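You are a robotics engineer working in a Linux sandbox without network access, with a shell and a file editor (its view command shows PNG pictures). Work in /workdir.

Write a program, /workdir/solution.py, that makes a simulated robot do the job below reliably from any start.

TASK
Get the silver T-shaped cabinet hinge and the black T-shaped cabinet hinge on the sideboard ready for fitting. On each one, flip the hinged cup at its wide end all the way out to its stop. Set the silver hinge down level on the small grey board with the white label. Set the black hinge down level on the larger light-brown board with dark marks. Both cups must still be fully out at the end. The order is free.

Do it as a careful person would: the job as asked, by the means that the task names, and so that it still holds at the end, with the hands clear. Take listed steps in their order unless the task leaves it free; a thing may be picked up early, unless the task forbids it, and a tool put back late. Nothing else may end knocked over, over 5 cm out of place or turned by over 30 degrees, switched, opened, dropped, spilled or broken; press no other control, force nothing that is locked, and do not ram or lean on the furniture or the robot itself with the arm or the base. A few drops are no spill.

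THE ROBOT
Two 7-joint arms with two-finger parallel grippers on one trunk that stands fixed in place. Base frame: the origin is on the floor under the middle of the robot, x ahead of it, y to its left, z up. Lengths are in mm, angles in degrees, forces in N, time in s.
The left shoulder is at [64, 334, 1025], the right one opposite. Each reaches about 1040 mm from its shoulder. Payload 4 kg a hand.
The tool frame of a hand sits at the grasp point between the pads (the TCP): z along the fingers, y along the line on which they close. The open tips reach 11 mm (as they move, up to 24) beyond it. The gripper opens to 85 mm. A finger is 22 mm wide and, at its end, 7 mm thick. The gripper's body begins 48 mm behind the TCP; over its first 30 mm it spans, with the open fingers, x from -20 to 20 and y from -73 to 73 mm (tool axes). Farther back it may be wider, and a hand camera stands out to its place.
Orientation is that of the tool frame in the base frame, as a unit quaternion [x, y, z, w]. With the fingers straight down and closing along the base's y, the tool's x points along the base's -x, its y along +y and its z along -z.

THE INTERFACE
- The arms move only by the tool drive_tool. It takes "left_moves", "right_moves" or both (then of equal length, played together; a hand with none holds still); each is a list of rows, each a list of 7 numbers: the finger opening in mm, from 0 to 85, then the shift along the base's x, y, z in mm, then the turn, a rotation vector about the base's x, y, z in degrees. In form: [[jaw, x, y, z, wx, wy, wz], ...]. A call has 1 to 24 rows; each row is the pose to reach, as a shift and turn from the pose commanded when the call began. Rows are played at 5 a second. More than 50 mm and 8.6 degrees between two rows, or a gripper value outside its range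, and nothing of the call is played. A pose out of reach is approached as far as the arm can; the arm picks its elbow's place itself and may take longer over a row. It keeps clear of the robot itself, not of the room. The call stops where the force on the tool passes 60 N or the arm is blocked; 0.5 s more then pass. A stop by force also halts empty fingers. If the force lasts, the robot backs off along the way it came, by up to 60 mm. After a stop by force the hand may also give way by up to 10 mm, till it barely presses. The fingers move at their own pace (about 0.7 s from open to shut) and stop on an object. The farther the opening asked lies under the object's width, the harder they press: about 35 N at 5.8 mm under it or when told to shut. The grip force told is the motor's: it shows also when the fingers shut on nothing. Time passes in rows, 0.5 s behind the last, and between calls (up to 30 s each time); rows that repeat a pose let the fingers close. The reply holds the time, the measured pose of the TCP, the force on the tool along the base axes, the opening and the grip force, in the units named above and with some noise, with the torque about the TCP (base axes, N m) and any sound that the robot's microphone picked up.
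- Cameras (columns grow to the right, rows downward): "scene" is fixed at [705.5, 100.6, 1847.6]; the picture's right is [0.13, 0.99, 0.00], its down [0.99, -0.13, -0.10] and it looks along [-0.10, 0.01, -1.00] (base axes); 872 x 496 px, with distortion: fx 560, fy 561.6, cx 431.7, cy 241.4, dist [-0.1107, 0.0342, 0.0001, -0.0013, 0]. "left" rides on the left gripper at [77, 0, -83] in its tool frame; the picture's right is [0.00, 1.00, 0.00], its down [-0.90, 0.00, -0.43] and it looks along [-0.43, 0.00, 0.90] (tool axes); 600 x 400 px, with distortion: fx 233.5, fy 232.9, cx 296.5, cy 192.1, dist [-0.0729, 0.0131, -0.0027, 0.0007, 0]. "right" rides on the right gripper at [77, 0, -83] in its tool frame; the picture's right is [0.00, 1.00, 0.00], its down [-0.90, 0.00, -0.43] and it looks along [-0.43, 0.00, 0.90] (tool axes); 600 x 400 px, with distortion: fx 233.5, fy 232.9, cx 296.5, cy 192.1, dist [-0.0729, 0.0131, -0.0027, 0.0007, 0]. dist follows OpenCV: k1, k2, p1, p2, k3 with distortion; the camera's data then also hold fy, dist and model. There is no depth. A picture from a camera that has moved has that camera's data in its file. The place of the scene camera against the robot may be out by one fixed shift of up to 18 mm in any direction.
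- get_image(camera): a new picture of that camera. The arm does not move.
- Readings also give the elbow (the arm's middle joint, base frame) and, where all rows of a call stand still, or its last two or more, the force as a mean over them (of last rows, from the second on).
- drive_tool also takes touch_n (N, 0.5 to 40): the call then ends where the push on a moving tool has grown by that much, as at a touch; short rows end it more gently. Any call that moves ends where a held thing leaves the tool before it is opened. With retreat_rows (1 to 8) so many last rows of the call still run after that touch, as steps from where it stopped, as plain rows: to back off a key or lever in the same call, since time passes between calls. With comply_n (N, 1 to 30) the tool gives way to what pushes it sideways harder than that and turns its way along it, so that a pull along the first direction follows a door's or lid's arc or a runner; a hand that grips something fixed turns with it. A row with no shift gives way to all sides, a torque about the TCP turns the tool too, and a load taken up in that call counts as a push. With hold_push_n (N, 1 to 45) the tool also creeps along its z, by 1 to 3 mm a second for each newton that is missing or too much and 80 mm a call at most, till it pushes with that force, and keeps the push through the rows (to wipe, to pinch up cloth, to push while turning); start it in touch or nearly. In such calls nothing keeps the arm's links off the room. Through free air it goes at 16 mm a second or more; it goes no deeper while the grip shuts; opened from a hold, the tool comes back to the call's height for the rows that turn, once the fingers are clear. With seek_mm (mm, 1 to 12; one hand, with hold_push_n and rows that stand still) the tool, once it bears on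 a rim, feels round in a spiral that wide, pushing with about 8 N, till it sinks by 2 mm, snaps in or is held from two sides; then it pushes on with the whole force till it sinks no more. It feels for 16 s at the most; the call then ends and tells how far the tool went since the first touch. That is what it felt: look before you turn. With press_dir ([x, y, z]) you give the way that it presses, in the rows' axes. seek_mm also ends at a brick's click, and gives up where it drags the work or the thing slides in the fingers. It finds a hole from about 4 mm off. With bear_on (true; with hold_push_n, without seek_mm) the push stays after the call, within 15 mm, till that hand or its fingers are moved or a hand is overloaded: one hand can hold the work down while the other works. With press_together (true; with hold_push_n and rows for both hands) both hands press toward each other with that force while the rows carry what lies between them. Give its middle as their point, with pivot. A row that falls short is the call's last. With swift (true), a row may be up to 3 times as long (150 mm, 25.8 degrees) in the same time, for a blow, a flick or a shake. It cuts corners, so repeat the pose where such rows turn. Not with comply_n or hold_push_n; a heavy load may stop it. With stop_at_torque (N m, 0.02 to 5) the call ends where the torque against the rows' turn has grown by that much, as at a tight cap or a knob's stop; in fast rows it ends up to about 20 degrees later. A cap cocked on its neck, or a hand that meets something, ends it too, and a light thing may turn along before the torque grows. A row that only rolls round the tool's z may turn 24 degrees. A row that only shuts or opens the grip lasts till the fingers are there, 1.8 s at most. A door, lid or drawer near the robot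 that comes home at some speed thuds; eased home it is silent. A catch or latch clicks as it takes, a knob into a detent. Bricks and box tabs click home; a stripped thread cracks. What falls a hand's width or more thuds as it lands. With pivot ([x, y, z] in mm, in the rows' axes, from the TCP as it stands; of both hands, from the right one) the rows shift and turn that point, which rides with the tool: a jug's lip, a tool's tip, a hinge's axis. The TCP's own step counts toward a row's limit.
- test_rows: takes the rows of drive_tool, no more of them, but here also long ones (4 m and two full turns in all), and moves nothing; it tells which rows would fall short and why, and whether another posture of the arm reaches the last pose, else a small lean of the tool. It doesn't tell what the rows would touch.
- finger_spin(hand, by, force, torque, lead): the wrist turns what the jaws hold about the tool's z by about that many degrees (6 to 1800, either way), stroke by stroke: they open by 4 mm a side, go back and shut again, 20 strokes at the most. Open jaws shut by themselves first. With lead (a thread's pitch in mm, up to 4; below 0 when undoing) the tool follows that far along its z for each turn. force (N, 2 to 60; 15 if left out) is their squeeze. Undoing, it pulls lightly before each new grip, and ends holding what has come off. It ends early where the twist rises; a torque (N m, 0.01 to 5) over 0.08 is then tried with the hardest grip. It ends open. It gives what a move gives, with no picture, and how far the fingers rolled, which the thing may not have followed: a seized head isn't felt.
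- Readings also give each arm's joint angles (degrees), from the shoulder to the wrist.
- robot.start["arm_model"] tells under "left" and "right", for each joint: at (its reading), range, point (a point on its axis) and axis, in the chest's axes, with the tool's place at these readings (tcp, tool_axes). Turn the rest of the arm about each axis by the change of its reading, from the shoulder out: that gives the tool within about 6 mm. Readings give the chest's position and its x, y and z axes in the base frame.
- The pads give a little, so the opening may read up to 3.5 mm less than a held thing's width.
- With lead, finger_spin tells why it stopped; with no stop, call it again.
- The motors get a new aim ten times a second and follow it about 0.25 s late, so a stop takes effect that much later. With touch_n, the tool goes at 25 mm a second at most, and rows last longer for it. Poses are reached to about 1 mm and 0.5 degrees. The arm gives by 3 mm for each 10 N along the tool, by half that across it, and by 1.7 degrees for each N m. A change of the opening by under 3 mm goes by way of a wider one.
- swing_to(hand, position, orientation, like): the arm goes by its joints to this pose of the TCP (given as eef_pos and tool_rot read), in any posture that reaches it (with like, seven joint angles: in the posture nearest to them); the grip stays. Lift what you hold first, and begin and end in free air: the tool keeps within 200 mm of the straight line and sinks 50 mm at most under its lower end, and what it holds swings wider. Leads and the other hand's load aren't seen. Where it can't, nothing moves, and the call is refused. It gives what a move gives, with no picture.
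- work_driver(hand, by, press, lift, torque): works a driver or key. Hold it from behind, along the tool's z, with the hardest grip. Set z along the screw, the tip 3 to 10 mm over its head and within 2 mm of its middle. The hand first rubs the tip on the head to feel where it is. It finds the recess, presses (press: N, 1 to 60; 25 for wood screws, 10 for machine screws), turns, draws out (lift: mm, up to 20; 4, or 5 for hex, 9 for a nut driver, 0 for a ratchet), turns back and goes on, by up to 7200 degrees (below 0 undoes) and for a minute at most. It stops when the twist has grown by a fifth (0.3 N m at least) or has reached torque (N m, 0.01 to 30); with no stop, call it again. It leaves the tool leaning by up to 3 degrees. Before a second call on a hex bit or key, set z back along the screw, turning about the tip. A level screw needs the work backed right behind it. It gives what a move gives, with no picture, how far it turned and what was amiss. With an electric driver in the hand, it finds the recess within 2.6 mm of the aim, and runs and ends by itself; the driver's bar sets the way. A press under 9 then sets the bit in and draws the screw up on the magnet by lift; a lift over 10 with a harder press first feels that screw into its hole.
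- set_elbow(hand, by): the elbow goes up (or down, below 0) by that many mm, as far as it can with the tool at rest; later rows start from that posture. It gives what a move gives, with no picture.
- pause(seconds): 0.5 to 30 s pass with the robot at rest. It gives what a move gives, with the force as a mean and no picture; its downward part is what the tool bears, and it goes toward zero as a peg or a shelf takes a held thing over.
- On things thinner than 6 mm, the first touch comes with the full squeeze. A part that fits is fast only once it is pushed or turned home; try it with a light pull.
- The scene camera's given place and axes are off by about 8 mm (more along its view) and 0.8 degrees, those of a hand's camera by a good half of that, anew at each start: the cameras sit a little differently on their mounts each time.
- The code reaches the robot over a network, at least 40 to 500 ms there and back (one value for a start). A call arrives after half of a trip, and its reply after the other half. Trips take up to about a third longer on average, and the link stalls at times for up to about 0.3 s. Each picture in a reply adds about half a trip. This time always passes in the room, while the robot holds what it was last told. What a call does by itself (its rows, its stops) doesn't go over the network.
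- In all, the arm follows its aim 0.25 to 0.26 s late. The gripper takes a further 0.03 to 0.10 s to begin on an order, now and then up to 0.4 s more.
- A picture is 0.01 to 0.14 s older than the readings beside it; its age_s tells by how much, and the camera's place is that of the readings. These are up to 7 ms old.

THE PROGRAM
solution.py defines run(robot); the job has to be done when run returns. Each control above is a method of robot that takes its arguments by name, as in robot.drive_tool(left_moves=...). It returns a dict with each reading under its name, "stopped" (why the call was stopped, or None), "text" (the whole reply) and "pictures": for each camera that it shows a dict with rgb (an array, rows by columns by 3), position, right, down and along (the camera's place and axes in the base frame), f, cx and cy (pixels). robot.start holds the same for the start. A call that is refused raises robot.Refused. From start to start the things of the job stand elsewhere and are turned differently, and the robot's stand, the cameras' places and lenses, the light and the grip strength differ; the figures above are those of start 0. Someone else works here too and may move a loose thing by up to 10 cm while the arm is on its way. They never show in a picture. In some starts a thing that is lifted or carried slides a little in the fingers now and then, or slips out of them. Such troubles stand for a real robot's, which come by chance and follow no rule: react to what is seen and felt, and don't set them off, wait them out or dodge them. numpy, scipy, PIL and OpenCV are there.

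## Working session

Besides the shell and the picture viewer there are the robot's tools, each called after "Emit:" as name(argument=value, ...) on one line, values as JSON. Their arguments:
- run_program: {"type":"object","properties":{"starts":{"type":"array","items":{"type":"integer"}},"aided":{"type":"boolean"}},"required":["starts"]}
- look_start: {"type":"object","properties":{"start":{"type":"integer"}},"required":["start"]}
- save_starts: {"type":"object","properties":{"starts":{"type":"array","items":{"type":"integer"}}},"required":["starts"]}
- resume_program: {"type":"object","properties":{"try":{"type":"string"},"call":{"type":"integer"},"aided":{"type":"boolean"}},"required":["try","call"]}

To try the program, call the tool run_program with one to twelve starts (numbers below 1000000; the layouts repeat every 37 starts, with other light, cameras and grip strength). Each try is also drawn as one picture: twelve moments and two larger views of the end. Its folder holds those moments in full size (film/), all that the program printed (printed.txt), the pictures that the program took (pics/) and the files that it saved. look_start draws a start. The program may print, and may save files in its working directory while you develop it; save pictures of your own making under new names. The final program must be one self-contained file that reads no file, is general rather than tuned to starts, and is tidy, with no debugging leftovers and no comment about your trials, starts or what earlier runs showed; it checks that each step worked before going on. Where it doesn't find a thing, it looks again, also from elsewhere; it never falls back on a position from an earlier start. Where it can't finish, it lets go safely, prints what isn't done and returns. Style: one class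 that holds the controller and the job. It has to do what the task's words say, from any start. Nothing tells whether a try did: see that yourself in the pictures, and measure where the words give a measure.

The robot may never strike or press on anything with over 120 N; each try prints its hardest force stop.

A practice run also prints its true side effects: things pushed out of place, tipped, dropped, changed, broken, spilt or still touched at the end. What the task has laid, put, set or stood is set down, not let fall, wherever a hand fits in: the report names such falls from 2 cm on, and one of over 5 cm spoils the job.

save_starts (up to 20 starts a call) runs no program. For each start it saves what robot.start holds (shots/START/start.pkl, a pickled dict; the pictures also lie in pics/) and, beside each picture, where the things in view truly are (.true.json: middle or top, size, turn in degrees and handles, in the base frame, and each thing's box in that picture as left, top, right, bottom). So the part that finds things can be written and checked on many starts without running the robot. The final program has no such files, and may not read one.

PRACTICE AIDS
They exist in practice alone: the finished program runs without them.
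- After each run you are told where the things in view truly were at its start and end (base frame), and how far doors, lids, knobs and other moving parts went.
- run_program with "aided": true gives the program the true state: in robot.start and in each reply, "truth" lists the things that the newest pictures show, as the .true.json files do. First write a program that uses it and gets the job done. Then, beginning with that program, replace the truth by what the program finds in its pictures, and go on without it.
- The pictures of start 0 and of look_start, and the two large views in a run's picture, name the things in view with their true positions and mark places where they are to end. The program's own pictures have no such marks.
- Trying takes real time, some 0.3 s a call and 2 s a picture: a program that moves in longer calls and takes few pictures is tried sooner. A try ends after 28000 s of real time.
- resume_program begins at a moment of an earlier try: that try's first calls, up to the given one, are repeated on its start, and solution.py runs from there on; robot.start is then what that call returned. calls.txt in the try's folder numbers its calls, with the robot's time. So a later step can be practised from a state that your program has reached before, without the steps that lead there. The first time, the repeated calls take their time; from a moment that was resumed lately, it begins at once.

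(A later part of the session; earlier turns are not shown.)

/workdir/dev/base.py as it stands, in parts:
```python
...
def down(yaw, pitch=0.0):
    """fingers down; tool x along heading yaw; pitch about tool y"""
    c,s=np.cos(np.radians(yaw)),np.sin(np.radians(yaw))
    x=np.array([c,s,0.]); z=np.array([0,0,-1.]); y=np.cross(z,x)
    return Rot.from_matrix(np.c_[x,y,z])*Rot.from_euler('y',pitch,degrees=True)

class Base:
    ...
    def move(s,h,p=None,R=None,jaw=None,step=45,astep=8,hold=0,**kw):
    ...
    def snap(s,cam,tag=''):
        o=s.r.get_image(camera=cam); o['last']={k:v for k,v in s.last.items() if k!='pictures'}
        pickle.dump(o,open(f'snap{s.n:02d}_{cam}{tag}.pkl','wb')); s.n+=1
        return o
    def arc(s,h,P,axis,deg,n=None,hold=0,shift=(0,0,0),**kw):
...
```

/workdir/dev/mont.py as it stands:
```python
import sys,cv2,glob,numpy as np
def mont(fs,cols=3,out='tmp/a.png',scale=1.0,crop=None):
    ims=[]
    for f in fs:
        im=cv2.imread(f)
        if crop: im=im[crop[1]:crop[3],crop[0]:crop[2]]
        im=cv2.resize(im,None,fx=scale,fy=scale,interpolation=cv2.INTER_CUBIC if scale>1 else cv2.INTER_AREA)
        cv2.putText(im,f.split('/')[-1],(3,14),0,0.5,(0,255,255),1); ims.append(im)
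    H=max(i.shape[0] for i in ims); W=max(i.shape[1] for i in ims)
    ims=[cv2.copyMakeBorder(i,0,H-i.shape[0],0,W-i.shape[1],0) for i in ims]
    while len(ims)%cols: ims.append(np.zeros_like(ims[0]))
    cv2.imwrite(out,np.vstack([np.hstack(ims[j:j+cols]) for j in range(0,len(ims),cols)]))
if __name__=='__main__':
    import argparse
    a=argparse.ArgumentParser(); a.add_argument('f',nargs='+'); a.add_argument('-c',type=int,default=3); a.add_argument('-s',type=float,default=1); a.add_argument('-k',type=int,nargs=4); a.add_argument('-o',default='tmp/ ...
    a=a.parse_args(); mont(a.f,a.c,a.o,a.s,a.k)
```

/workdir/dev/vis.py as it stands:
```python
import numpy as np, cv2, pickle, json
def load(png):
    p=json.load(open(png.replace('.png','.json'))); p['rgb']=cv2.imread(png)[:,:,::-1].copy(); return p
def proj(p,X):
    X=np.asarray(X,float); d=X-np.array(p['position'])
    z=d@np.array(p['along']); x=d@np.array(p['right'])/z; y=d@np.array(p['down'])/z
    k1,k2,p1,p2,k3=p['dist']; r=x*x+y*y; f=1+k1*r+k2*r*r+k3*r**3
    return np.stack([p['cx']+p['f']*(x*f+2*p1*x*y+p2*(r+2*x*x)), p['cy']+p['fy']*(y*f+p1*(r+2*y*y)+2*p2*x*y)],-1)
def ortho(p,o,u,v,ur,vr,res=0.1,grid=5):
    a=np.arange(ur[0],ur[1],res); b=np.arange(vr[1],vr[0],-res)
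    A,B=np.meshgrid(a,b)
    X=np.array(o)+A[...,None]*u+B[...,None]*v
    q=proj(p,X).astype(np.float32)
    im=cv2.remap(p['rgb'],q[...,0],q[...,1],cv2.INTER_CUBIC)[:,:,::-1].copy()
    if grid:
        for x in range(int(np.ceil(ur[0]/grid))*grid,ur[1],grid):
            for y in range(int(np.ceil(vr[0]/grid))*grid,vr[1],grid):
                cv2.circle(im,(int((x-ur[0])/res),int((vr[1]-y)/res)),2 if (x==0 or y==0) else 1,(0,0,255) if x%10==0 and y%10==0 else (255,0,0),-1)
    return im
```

View /workdir/tmp/a.png

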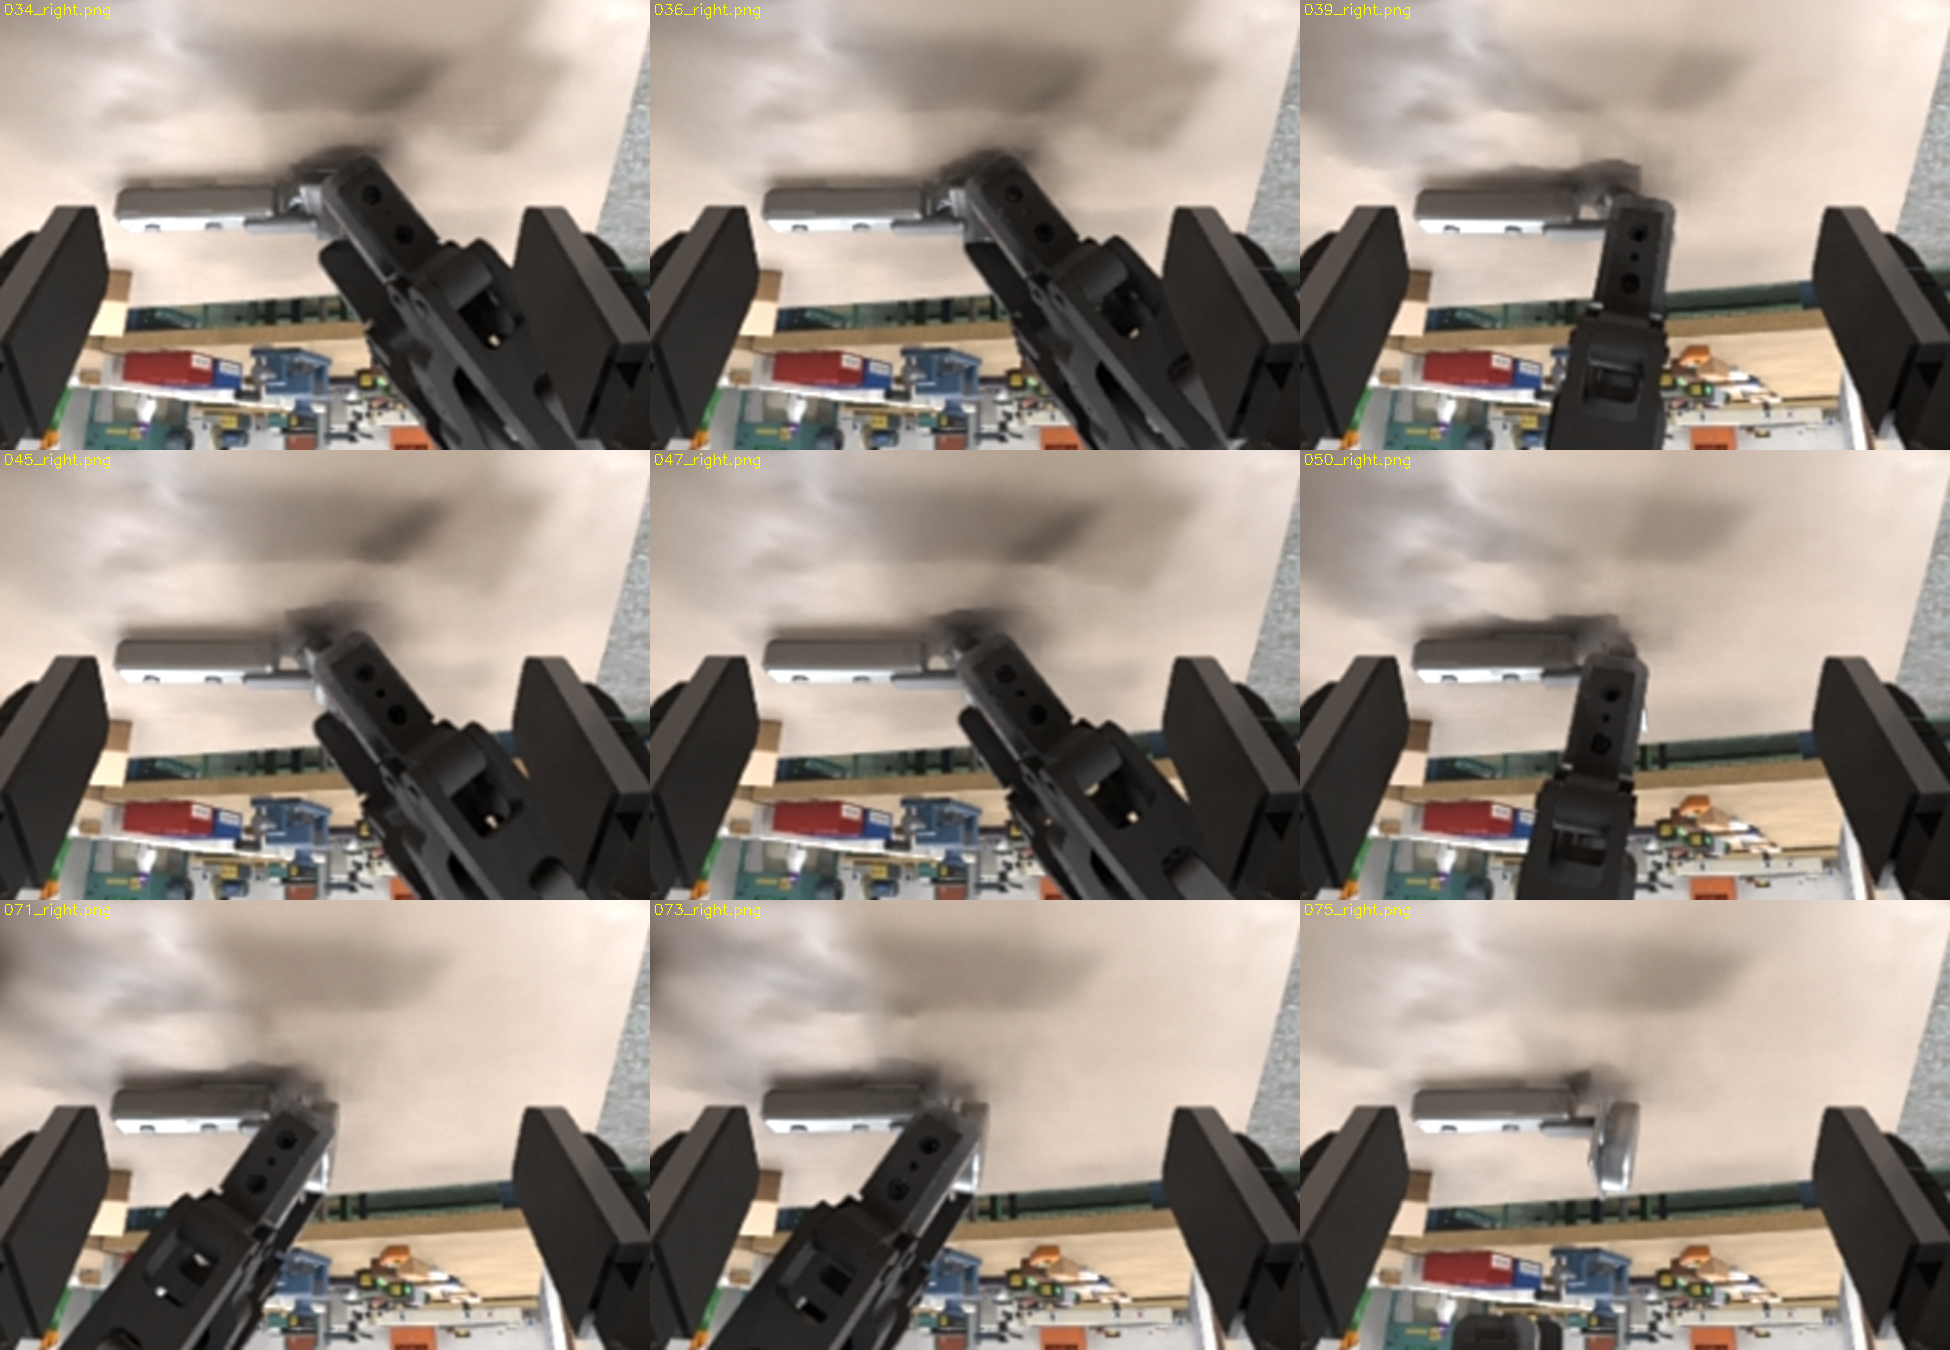

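```bash
cd /workdir; cat > dev/e1.py <<'EOF'
def run(robot):
    b=Base(robot)
    c=np.array([558,193,927.]); yaw=-19
    u=np.array([np.cos(np.radians(yaw)),np.sin(np.radians(yaw)),0]); v=np.array([-u[1],u[0],0]); Z=np.array([0,0,1.])
    P=c-44*u; P[2]=934
    h='left'
    def T(t): return Rot.from_rotvec(t*v,degrees=True)*down(yaw)
    def rep(tag):
        o=b.last; F=np.array(o.get(h+'_mean force',o[h+'_contact_force'])); M=np.array(o[h+'_moment']); p=np.array(o[h+'_eef_pos'])
        Mp=M+np.cross((p-P)/1000,F)
        t=robot.get_image(camera='right')['truth']
        print(tag,'Fz %.1f Fu %.1f Mv %.2f Mp %.2f gap %.1f %.0f'%(F[2],F@u,M@v,Mp@v,o[h+'_finger_gap'],o[h+'_grasp_force']),[(x.get('now',x.get('tilt')),x.get('pivot',x.get('yaw'))) for x in t if 'hinge' in x['name'] and np.linalg.norm(np.array(x['centre'])-P)<90], o['stopped'])
    b.move(h,P+[0,0,200],down(-100)); b.move(h,P+[0,0,100],down(yaw),jaw=76)
    Ro=Rot.from_rotvec(u*35,degrees=True)*down(yaw-90)
    b.move('right',P-v*150+Z*150,Ro)
    b.move('right',P-v*120+Z*50,Ro)
    def mid(a): a=np.radians(a); return P+12*(-u*np.cos(a)+Z*np.sin(a))
    for a0,t0,sw in ((0,-25,45),(43,-25,45),(86,-20,8)):
        R=T(t0); z=R.apply([0,0,1])
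        tcp=mid(a0)-z*(18-(6 if a0==0 else 12))
        if a0==0: b.move(h,tcp+Z*40,R)
        b.move(h,tcp,R,hold=2); rep('at')
        b.move(h,jaw=0,hold=5); rep('grip')
        b.arc(h,P,v,sw,hold=3,shift=Z*2); rep('arc')
        if a0<80:
            b.move(h,jaw=76,hold=4); rep('open')
    for k in range(10):
        b.arc(h,P+2*Z,v,2.5,hold=3); rep(f'arc{k}')
    b.move(h,jaw=76,hold=4); rep('open')
    b.move(h,b.pos[h]+Z*60+u*20,T(0),jaw=85); rep('up'); b.snap(h)
    b.move(h,P+Z*70-u*20,T(0)); b.snap(h)
    b.move(h,P+Z*70+u*20,T(-25)); b.snap(h)
    b.move(h,P+Z*60,down(yaw-90)); b.snap(h)
    b.move(h,P+Z*60,down(yaw-90,-25)); b.snap(h)
EOF
cat dev/base.py dev/e1.py > solution.py
```

```text
(no output)
```

Emit:
run_program(starts=[0], aided=true)

```text
start 0: the program ran to its end; ended at 77 s after 60 calls; force stops 0; side effects: cup of cup hinge was not taken as far as it goes; picture: runs/007_start0/film.png
truly, at the start (base frame, mm): cup hinge cup middle [508.0, 210.0, 927.0], turned to -0.0 degrees (shut 0.0, open 100.0); cup hinge middle [558.0, 193.0, 927.0], turned -19.0 degrees; board coupon middle [663.0, 57.0, 929.0], turned -49.0 degrees; cup hinge cup middle [650.0, -53.0, 927.0], turned to -0.0 degrees (shut 0.0, open 100.0); cup hinge middle [681.0, -96.0, 927.0], turned -55.0 degrees; rough beech front middle [785.0, 295.0, 930.0], turned -37.0 degrees
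truly, at the end (base frame, mm): cup hinge cup middle [513.0, 209.0, 944.0], turned to 100.0 degrees (shut 0.0, open 100.0); cup hinge middle [559.0, 192.0, 927.0], turned -19.0 degrees; board coupon middle [663.0, 57.0, 929.0], turned -49.0 degrees; cup hinge cup middle [650.0, -53.0, 927.0], turned to -0.0 degrees (shut 0.0, open 100.0); cup hinge middle [681.0, -96.0, 927.0], turned -55.0 degrees; rough beech front middle [785.0, 295.0, 930.0], turned -37.0 degrees
truly, parts that move: cup hinge cup turns from 0 (shut) to 100 (open) degrees: -0 at the start, -0 to -0 on the way, -0 at the end; cup hinge cup turns from 0 (shut) to 100 (open) degrees: -0 at the start, -0 to -0 on the way, -0 at the end; cup hinge cup turns from 0 (shut) to 100 (open) degrees: -0 at the start, -0 to -0 on the way, -0 at the end; cup hinge cup turns from 0 (shut) to 100 (open) degrees: 43.6 at the start, 43.6 to 100 on the way, 100 at the end; cup hinge cup turns from 0 (shut) to 100 (open) degrees: 43.6 at the start, 43.6 to 100 on the way, 100 at the end; cup hinge cup turns from 0 (shut) to 100 (open) degrees: 43.6 at the start, 43.6 to 43.6 on the way, 43.6 at the end; cup hinge cup turns from 0 (shut) to 100 (open) degrees: 88.5 at the start, 88.5 to 88.5 on the way, 88.5 at the end; cup hinge cup turns from 0 (shut) to 100 (open) degrees: 88.5 at the start, 88.5 to 88.5 on the way, 88.5 at the end
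at Fz -0.8 Fu 0.9 Mv -0.01 Mp -0.01 gap 76.4 0 [(-0.0, [516.0, 207.0, 934.0]), (0, -19.0)] None
grip Fz 0.3 Fu -0.1 Mv 0.00 Mp 0.01 gap 61.7 35 [(-0.0, [517.0, 208.0, 934.0]), (0, -19.0)] None
arc Fz 0.9 Fu -0.2 Mv -0.09 Mp -0.09 gap 61.7 35 [(43.6, [517.0, 207.0, 936.0]), (1, -19.0)] None
open Fz -0.1 Fu 0.1 Mv 0.01 Mp 0.01 gap 76.8 0 [(43.6, [517.0, 207.0, 935.0]), (1, -19.0)] None
at Fz -0.2 Fu 0.3 Mv 0.02 Mp 0.02 gap 76.8 0 [(43.6, [517.0, 207.0, 935.0]), (1, -19.0)] None
grip Fz 0.3 Fu -0.1 Mv 0.01 Mp 0.01 gap 62.0 35 [(43.6, [517.0, 208.0, 935.0]), (1, -19.0)] None
arc Fz 0.2 Fu -0.0 Mv 0.01 Mp 0.01 gap 62.0 34 [(88.5, [517.0, 207.0, 936.0]), (1, -19.0)] None
open Fz -0.1 Fu 0.0 Mv 0.00 Mp 0.00 gap 75.9 0 [(88.5, [517.0, 207.0, 934.0]), (0, -19.0)] None
at Fz -0.1 Fu 0.0 Mv 0.00 Mp 0.00 gap 75.9 0 [(88.5, [517.0, 207.0, 934.0]), (0, -19.0)] None
grip Fz 0.1 Fu -0.1 Mv 0.02 Mp 0.02 gap 62.0 35 [(88.5, [518.0, 208.0, 934.0]), (0, -19.0)] None
arc Fz 0.0 Fu -0.1 Mv -0.01 Mp -0.01 gap 62.0 34 [(94.7, [518.0, 207.0, 936.0]), (2, -19.0)] None
arc0 Fz 0.6 Fu -0.0 Mv -0.03 Mp -0.04 gap 62.0 35 [(97.8, [518.0, 207.0, 935.0]), (1, -19.0)] None
arc1 Fz 1.7 Fu -0.5 Mv -0.15 Mp -0.16 gap 62.0 35 [(100.0, [517.0, 207.0, 935.0]), (1, -19.0)] None
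arc2 Fz 2.7 Fu -0.8 Mv -0.24 Mp -0.26 gap 62.0 34 [(100.0, [518.0, 207.0, 936.0]), (2, -19.0)] None
arc3 Fz 2.9 Fu -0.7 Mv -0.18 Mp -0.21 gap 62.0 35 [(100.0, [518.0, 207.0, 936.0]), (2, -19.0)] None
arc4 Fz 2.4 Fu 0.2 Mv -0.20 Mp -0.20 gap 62.0 35 [(100.0, [518.0, 207.0, 936.0]), (1, -19.0)] None
arc5 Fz 2.3 Fu -0.7 Mv -0.18 Mp -0.20 gap 62.0 35 [(100.0, [518.0, 207.0, 936.0]), (2, -20.0)] None
arc6 Fz 2.3 Fu -0.5 Mv -0.17 Mp -0.19 gap 62.0 35 [(100.0, [518.0, 207.0, 936.0]), (1, -19.0)] None
arc7 Fz 2.1 Fu 0.4 Mv -0.14 Mp -0.15 gap 62.0 34 [(100.0, [518.0, 207.0, 936.0]), (1, -19.0)] None
arc8 Fz 2.6 Fu 0.0 Mv -0.24 Mp -0.26 gap 62.0 35 [(100.0, [518.0, 207.0, 936.0]), (2, -20.0)] None
arc9 Fz 1.7 Fu -0.3 Mv -0.07 Mp -0.09 gap 62.0 35 [(100.0, [518.0, 207.0, 936.0]), (1, -20.0)] None
open Fz 0.1 Fu -0.1 Mv 0.01 Mp 0.01 gap 75.6 0 [(100.0, [518.0, 207.0, 934.0]), (0, -19.0)] None
up Fz -0.1 Fu -0.2 Mv 0.02 Mp 0.00 gap 85.2 0 [(100.0, [518.0, 207.0, 934.0]), (0, -19.0)] None
```

```bash
cd /workdir; python3 dev/mont.py $(ls runs/007_start0/pics/*left.png | tail -5) -c 3 -s 2.2 -k 150 60 450 330 -o tmp/a.png; python3 dev/mont.py runs/002_start0/pics/007_left.png -c 1 -s 4.5 -k 90 210 500 400 -o tmp/b.png
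```

```text
(no output)
```

View /workdir/tmp/a.png

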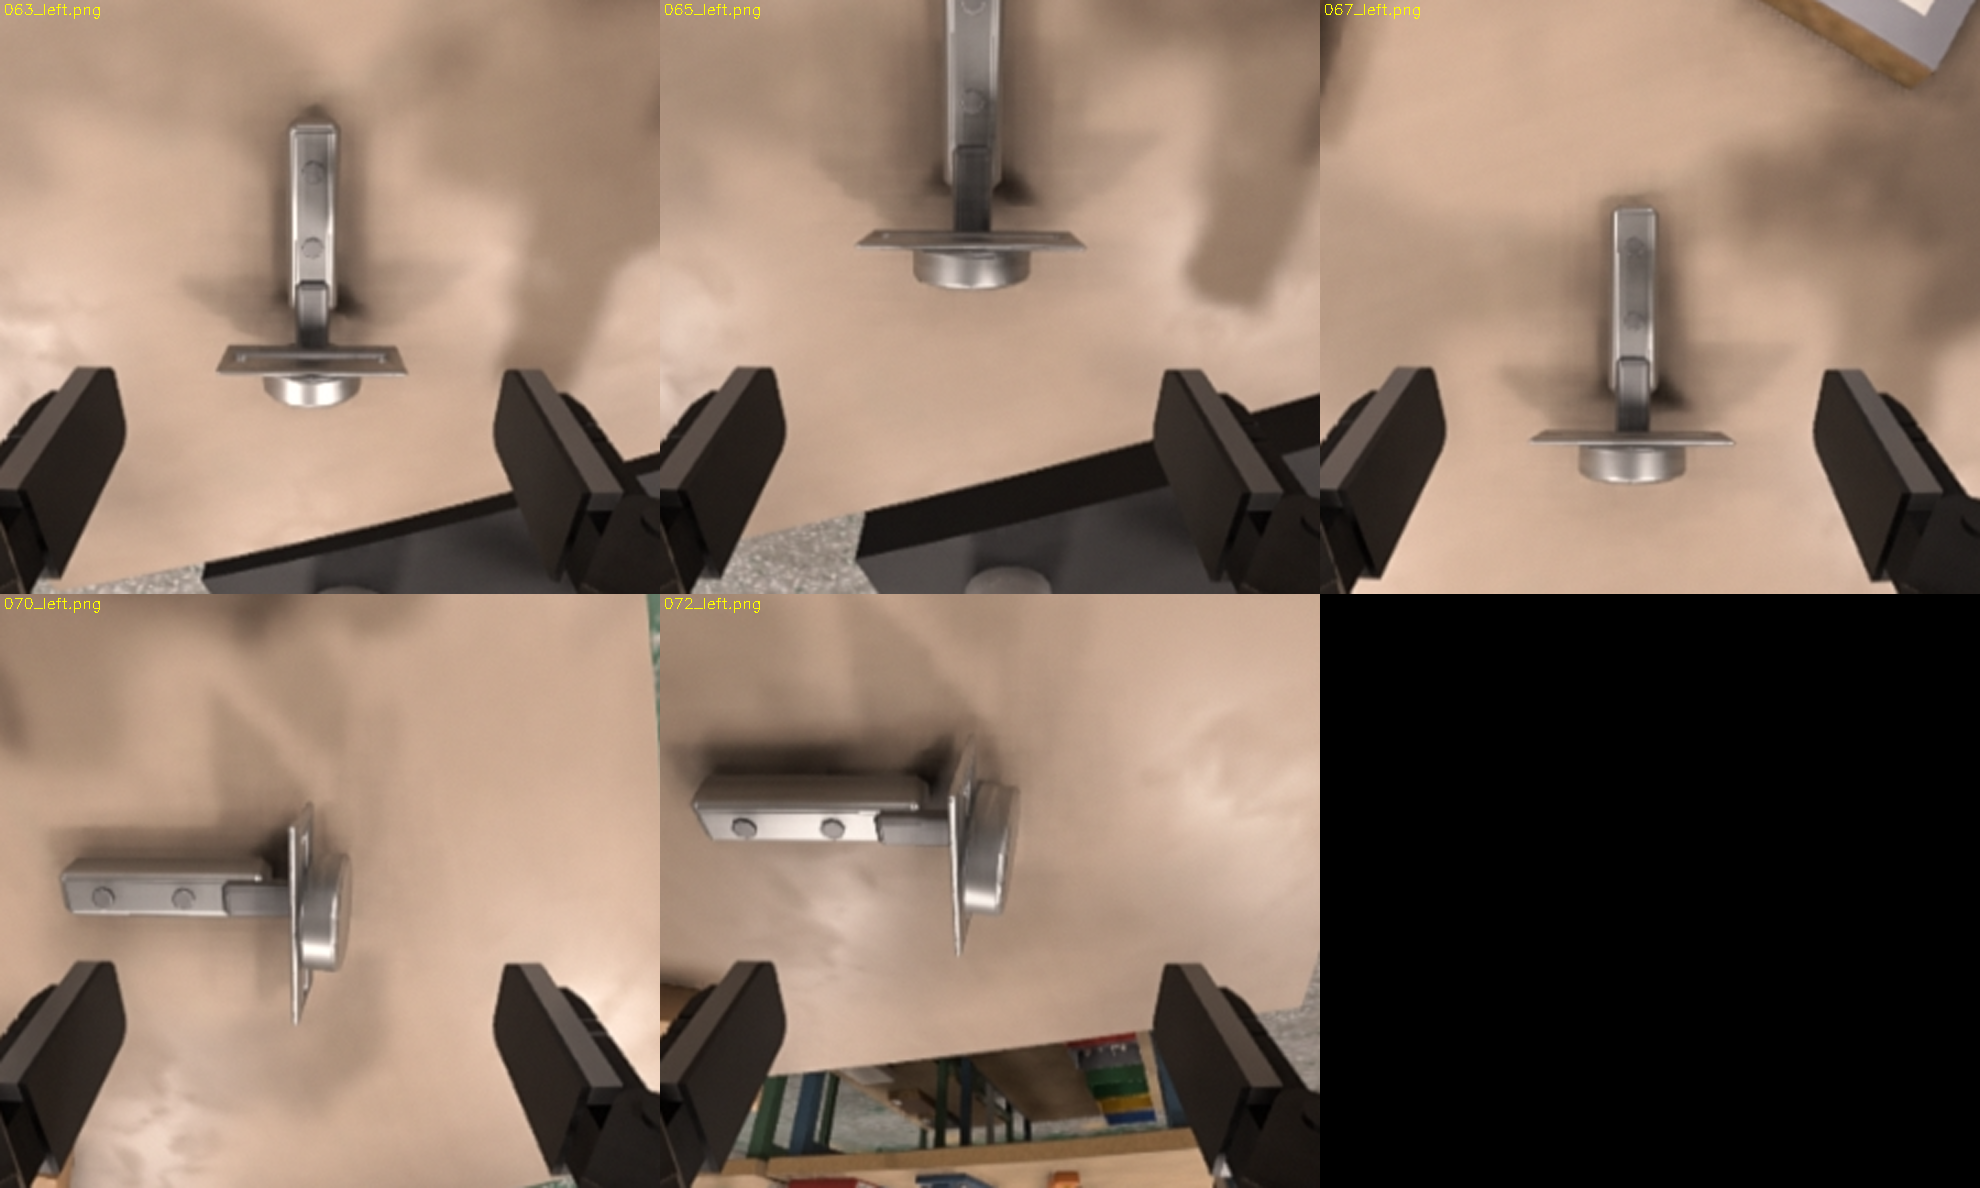

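View /workdir/tmp/b.png

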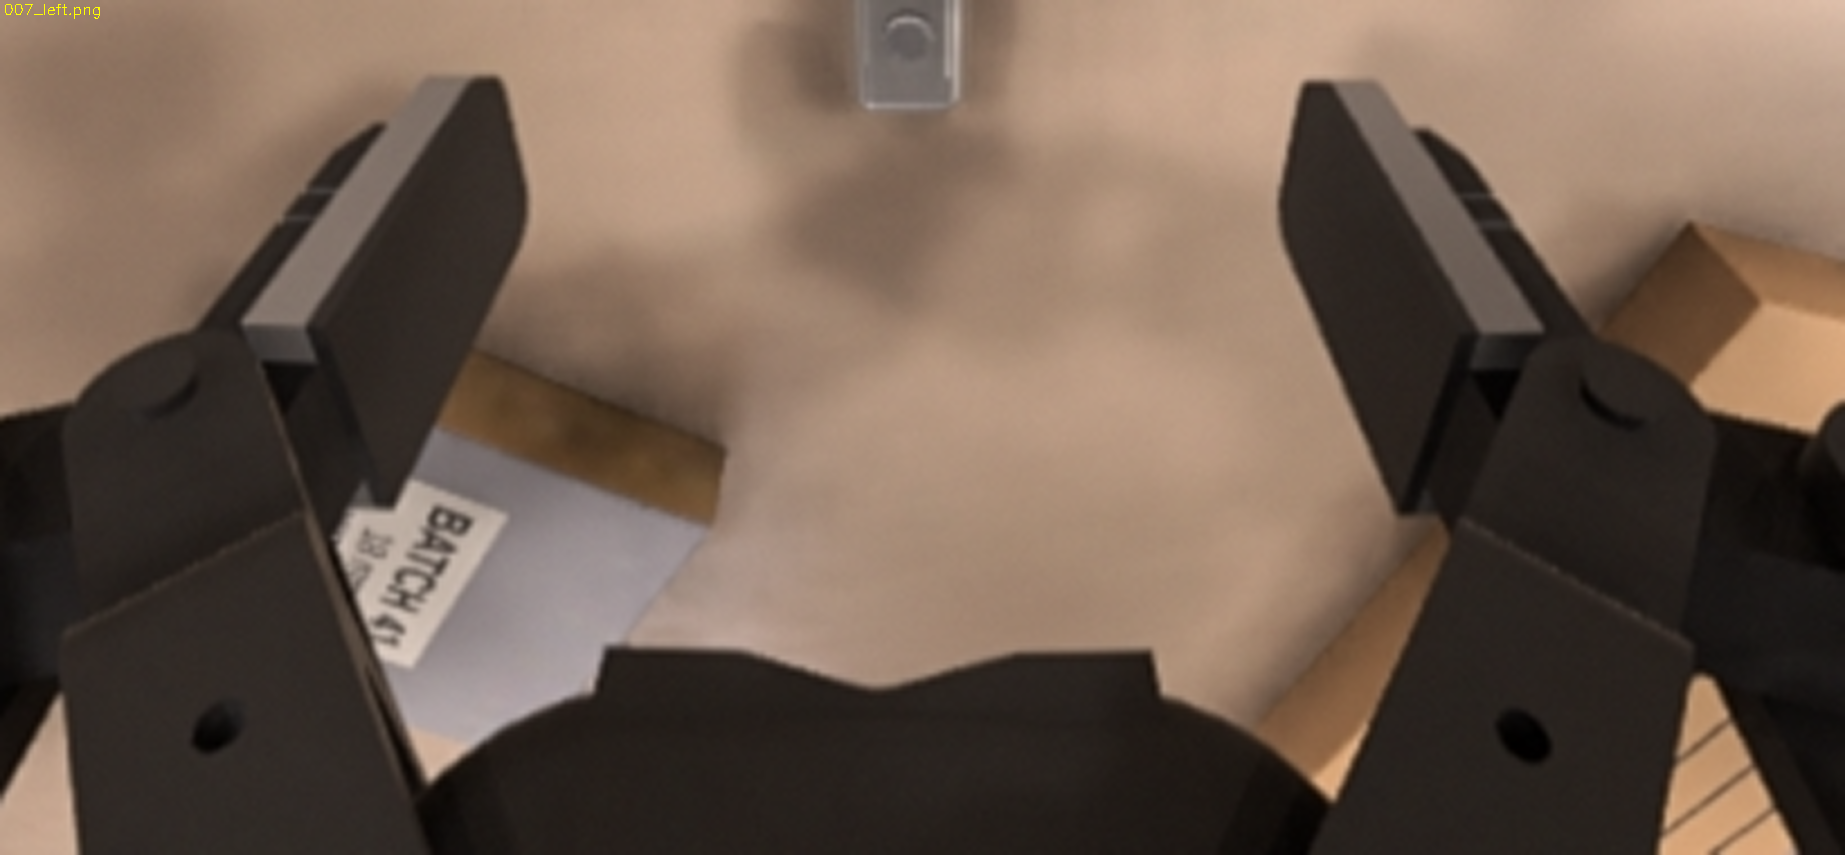

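```bash
cd /workdir; cat > dev/t1.py <<'EOF'
import sys; sys.path.insert(0,'dev')
from vis import *
out=[]
for i in range(20):
    st=pickle.load(open(f'shots/{i}/start.pkl','rb'))
    row=[]
    for cam in ('scene','left'):
        p=st['pictures'][cam]
        X=np.stack(np.meshgrid(np.arange(150,1100,2.5),np.arange(-650,900,2.5),[930.],indexing='ij'),-1)[:,:,0]
        q=proj(p,X).astype(np.float32)
        im=cv2.remap(cv2.GaussianBlur(p['rgb'].astype(np.float32),(0,0),0.7),q[...,0],q[...,1],cv2.INTER_LINEAR)
        L=np.log(im+6)
        w=L[...,0]-L[...,2]; g=L[...,1]-(L[...,0]+L[...,2])/2; l=L.mean(-1)
        core=(X[...,0]>500)&(X[...,0]<900)&(np.abs(X[...,1])<(300 if i!=10 else 600))&(im.sum(-1)>250)
        w0,g0,l0=[np.median(a[core]) for a in (w,g,l)]
        if cam=='scene': print(i,round(w0,2),round(g0,2),round(l0,2))
        v=np.clip(np.stack([128-(w-w0)*350,128+(g-g0)*600,128+(w-w0)*350],-1)*np.clip(np.exp(l-l0),0,1.2)[...,None]**0.5,0,255).astype(np.uint8)
        row.append(v)
    out.append(row[0])
cv2.imwrite('tmp/a.png',cv2.resize(np.vstack([np.hstack(out[j:j+4]) for j in range(0,20,4)]),None,fx=.8,fy=.8,interpolation=cv2.INTER_AREA))
EOF
python3 dev/t1.py
```

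```text
0 0.27 -0.02 5.14
1 0.1 0.0 5.23
2 0.52 -0.05 5.07
3 0.22 -0.01 5.0
4 0.19 -0.01 5.02
5 0.2 0.0 5.04
6 0.22 -0.01 5.11
7 0.22 -0.02 5.08
8 0.24 -0.01 5.15
9 0.25 -0.03 5.13
10 0.13 -0.03 4.89
11 0.19 -0.01 5.01
12 0.14 -0.02 5.13
13 0.25 -0.02 5.05
14 0.32 -0.02 5.05
15 0.25 -0.02 5.15
16 0.24 -0.01 5.05
17 0.11 -0.0 5.19
18 0.16 -0.01 5.2
19 0.22 -0.02 5.12
```

View /workdir/tmp/a.png

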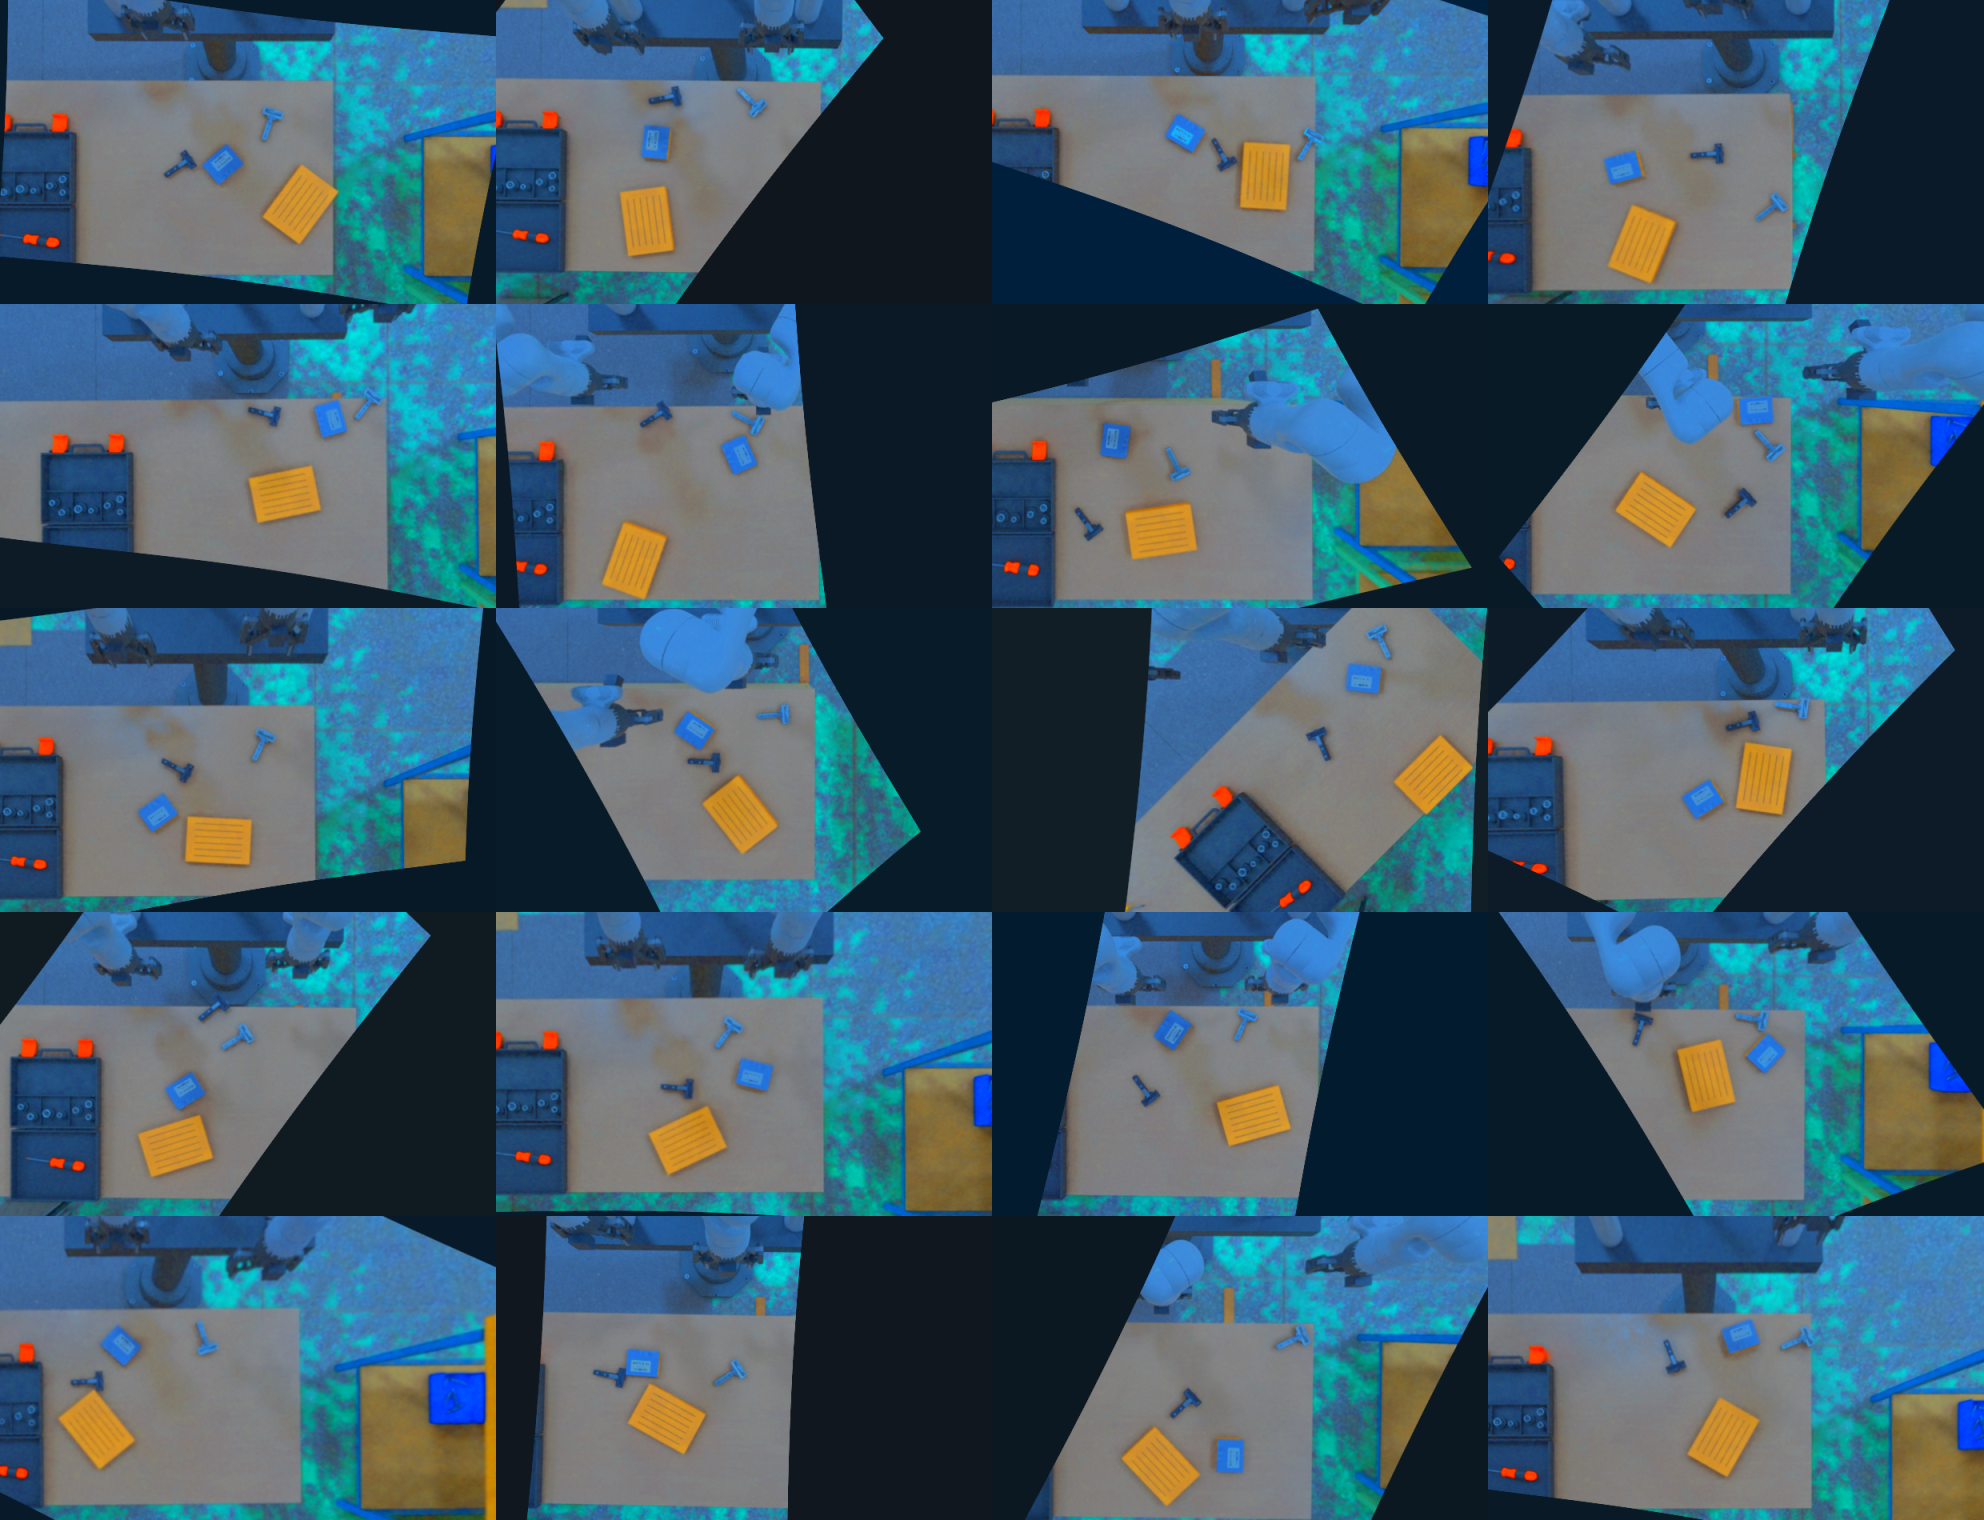

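```bash
cd /workdir; cat > dev/geo.py <<'EOF'
import sys; sys.path.insert(0,'dev')
from vis import *
from scipy.spatial.transform import Rotation as Rot
from scipy.optimize import least_squares
import glob
def frame(x=0,y=0,z=0,yaw=0,pitch=0,roll=0):
    T=np.eye(4); T[:3,:3]=Rot.from_euler('ZYX',[yaw,pitch,roll],degrees=True).as_matrix(); T[:3,3]=x,y,z; return T
def apply(T,p): return p@T[:3,:3].T+T[:3,3]
M0=np.array([[0,1,0],[-0.9029,0,-0.4299],[-0.4299,0,0.9029]])  # right, down, along in tool
def toolpose(p,bias):
    C=np.array([p['right'],p['down'],p['along']]); R=C.T@M0
    T=np.eye(4); T[:3,:3]=R; T[:3,3]=np.array(p['position'])-bias-R@[77,0,-83]; return T
def cam(p,T,m):
    R=T[:3,:3]@Rot.from_rotvec(m[3:6],degrees=True).as_matrix()
    q=dict(p); q['position']=apply(T,np.array([77,0,-83])+m[:3]); q['right'],q['down'],q['along']=M0@R.T
    return q
def hinge_lines(d,cup):
    x0,x1,zt,fx0,fx1,fz,lx0,lx1,lz,lw,bw=d
    def rect(a,b,w,z): return [((a,-w,z),(b,-w,z)),((b,-w,z),(b,w,z)),((b,w,z),(a,w,z)),((a,w,z),(a,-w,z))]
    C=frame(z=14,pitch=cup)@frame(z=-14)
    L=rect(lx0,lx1,lw,lz)+rect(x0,x1,bw,zt)+rect(x0,x1,8.5,0)
    F=rect(fx0,fx1,31,fz)
    a=np.radians(np.arange(0,361,15)); 
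    for z in (0,11.5):
        c=np.c_[-9+17.5*np.cos(a),17.5*np.sin(a),np.full(len(a),z)]; F+=list(zip(c[:-1],c[1:]))
    return np.array(L,float),apply(C,np.array(F,float))
def draw(p,lines,centre,half=70,k=6):
    c=proj(p,centre); x0,y0=c[0]-half,c[1]-half
    im=cv2.warpAffine(p['rgb'][:,:,::-1],np.array([[k,0,-k*x0],[0,k,-k*y0]]),(2*half*k,2*half*k),flags=cv2.INTER_CUBIC)
    for l in lines:
        q=(proj(p,l)-[x0,y0])*k; cv2.line(im,tuple((q[0]*16).astype(int)),tuple((q[1]*16).astype(int)),(0,0,255),1,cv2.LINE_AA,4)
    return im
if __name__=='__main__':
    bias=np.array([1.4,-0.9,0.3])
    P=[load(f) for f in sorted(glob.glob('runs/002_start0/pics/*left.png'))[1:]]
    T=[toolpose(p,bias) for p in P]
    # flange outline: outermost cold edge
    def flange(x,n=14):
        H=frame(x[6],x[7],920+x[9],x[8]); w,l=x[10]/2,x[11]/2
        t=np.linspace(-.85,.85,n); z=np.zeros(n); o=np.ones(n); tt=np.r_[np.linspace(-.9,-.62,n//2),np.linspace(.62,.9,n//2)]
        pts=np.r_[np.c_[-l*o,tt*w,z],np.c_[l*o,tt*w,z],np.c_[t*l,w*o,z],np.c_[t*l,-w*o,z]]
        nr=np.repeat([[-1,0,0],[1,0,0],[0,1,0],[0,-1,0]],n,0)
        return apply(H,pts),apply(H,pts+nr)
    x=np.r_[np.zeros(6),505,211,-19,13,62,23.]
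    x[:3]=[-4,4,0]
    for rng in (8,6,4,3,2,2):
        obs=[]
        A,B=flange(x)
        for p,t in zip(P,T):
            c=cam(p,t,x); a=proj(c,A); n=proj(c,B)-a; 
            tg=np.gradient(a.reshape(4,-1,2),axis=1).reshape(-1,2); nn=np.c_[tg[:,1],-tg[:,0]]; nn/=np.linalg.norm(nn,axis=1)[:,None]; n=nn*np.sign((nn*n).sum(1))[:,None]
            s=np.arange(-rng,rng+.01,.25); q=(a[:,None]+s[None,:,None]*n[:,None]).astype(np.float32)
            L=np.log(cv2.GaussianBlur(p['rgb'].astype(np.float32),(0,0),.7)+6); w=L[...,0]-L[...,2]
            g=np.gradient(cv2.remap(w,q[...,0],q[...,1],cv2.INTER_CUBIC),axis=1); k=g.argmax(1)
            obs.append((a+s[k][:,None]*n,n))
        def res(x):
            A,_=flange(x)
            return np.concatenate([((proj(cam(p,t,x),A)-o)*n).sum(1) for p,t,(o,n) in zip(P,T,obs)]+[x[:3]/6,x[3:6]/.6])
        r=least_squares(res,x,loss='cauchy',f_scale=.6); x=r.x
        print(x.round(2),np.median(np.abs(r.fun)).round(2))
    print(np.sqrt(np.diag(np.linalg.inv(r.jac.T@r.jac))).round(2)*.5)
    np.save('tmp/m0.npy',x)
    u=np.array([np.cos(np.radians(x[8])),np.sin(np.radians(x[8]))])
    H=frame(*(x[6:8]+u*11.5),920,x[8]); print(H[:3,3])
    d=[11,77,15,-23,0,13.5,-3,27,19,5.5,7]
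    L=np.concatenate(hinge_lines(d,0))
    ims=[draw(cam(P[i],T[i],x),apply(H,L),apply(H,np.array([25,0,10.])),half=90,k=4) for i in (2,3,4,5,6,8)]
    cv2.imwrite('tmp/a.png',np.vstack([np.hstack(ims[:3]),np.hstack(ims[3:])]))
EOF
python3 dev/geo.py
```

```text
[-5.7200e+00  2.4600e+00  1.3000e+00 -1.6000e-01  9.0000e-02 -2.5000e-01
  5.0481e+02  2.1041e+02 -1.8610e+01  1.2590e+01  6.1590e+01  2.3510e+01] 0.25
[-5.7800e+00  2.4500e+00  1.3000e+00 -1.5000e-01  1.2000e-01 -2.7000e-01
  5.0480e+02  2.1041e+02 -1.8590e+01  1.2620e+01  6.1620e+01  2.3510e+01] 0.26
[-5.7000e+00  2.4500e+00  1.3000e+00 -1.6000e-01  9.0000e-02 -2.6000e-01
  5.0479e+02  2.1043e+02 -1.8610e+01  1.2590e+01  6.1630e+01  2.3510e+01] 0.25
[-5.7600e+00  2.4200e+00  1.3000e+00 -1.7000e-01  1.2000e-01 -2.7000e-01
  5.0478e+02  2.1041e+02 -1.8590e+01  1.2600e+01  6.1620e+01  2.3520e+01] 0.26
[-5.6900e+00  2.4500e+00  1.2800e+00 -1.6000e-01  9.0000e-02 -2.5000e-01
  5.0478e+02  2.1042e+02 -1.8630e+01  1.2600e+01  6.1650e+01  2.3510e+01] 0.25
[-5.7900e+00  2.4600e+00  1.2800e+00 -1.7000e-01  1.2000e-01 -2.4000e-01
  5.0479e+02  2.1043e+02 -1.8650e+01  1.2610e+01  6.1620e+01  2.3500e+01] 0.25
[0.185 0.175 0.22  0.08  0.065 0.06  0.055 0.06  0.09  0.13  0.105 0.07 ]
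[515.68984971 206.75287789 920.        ]
```

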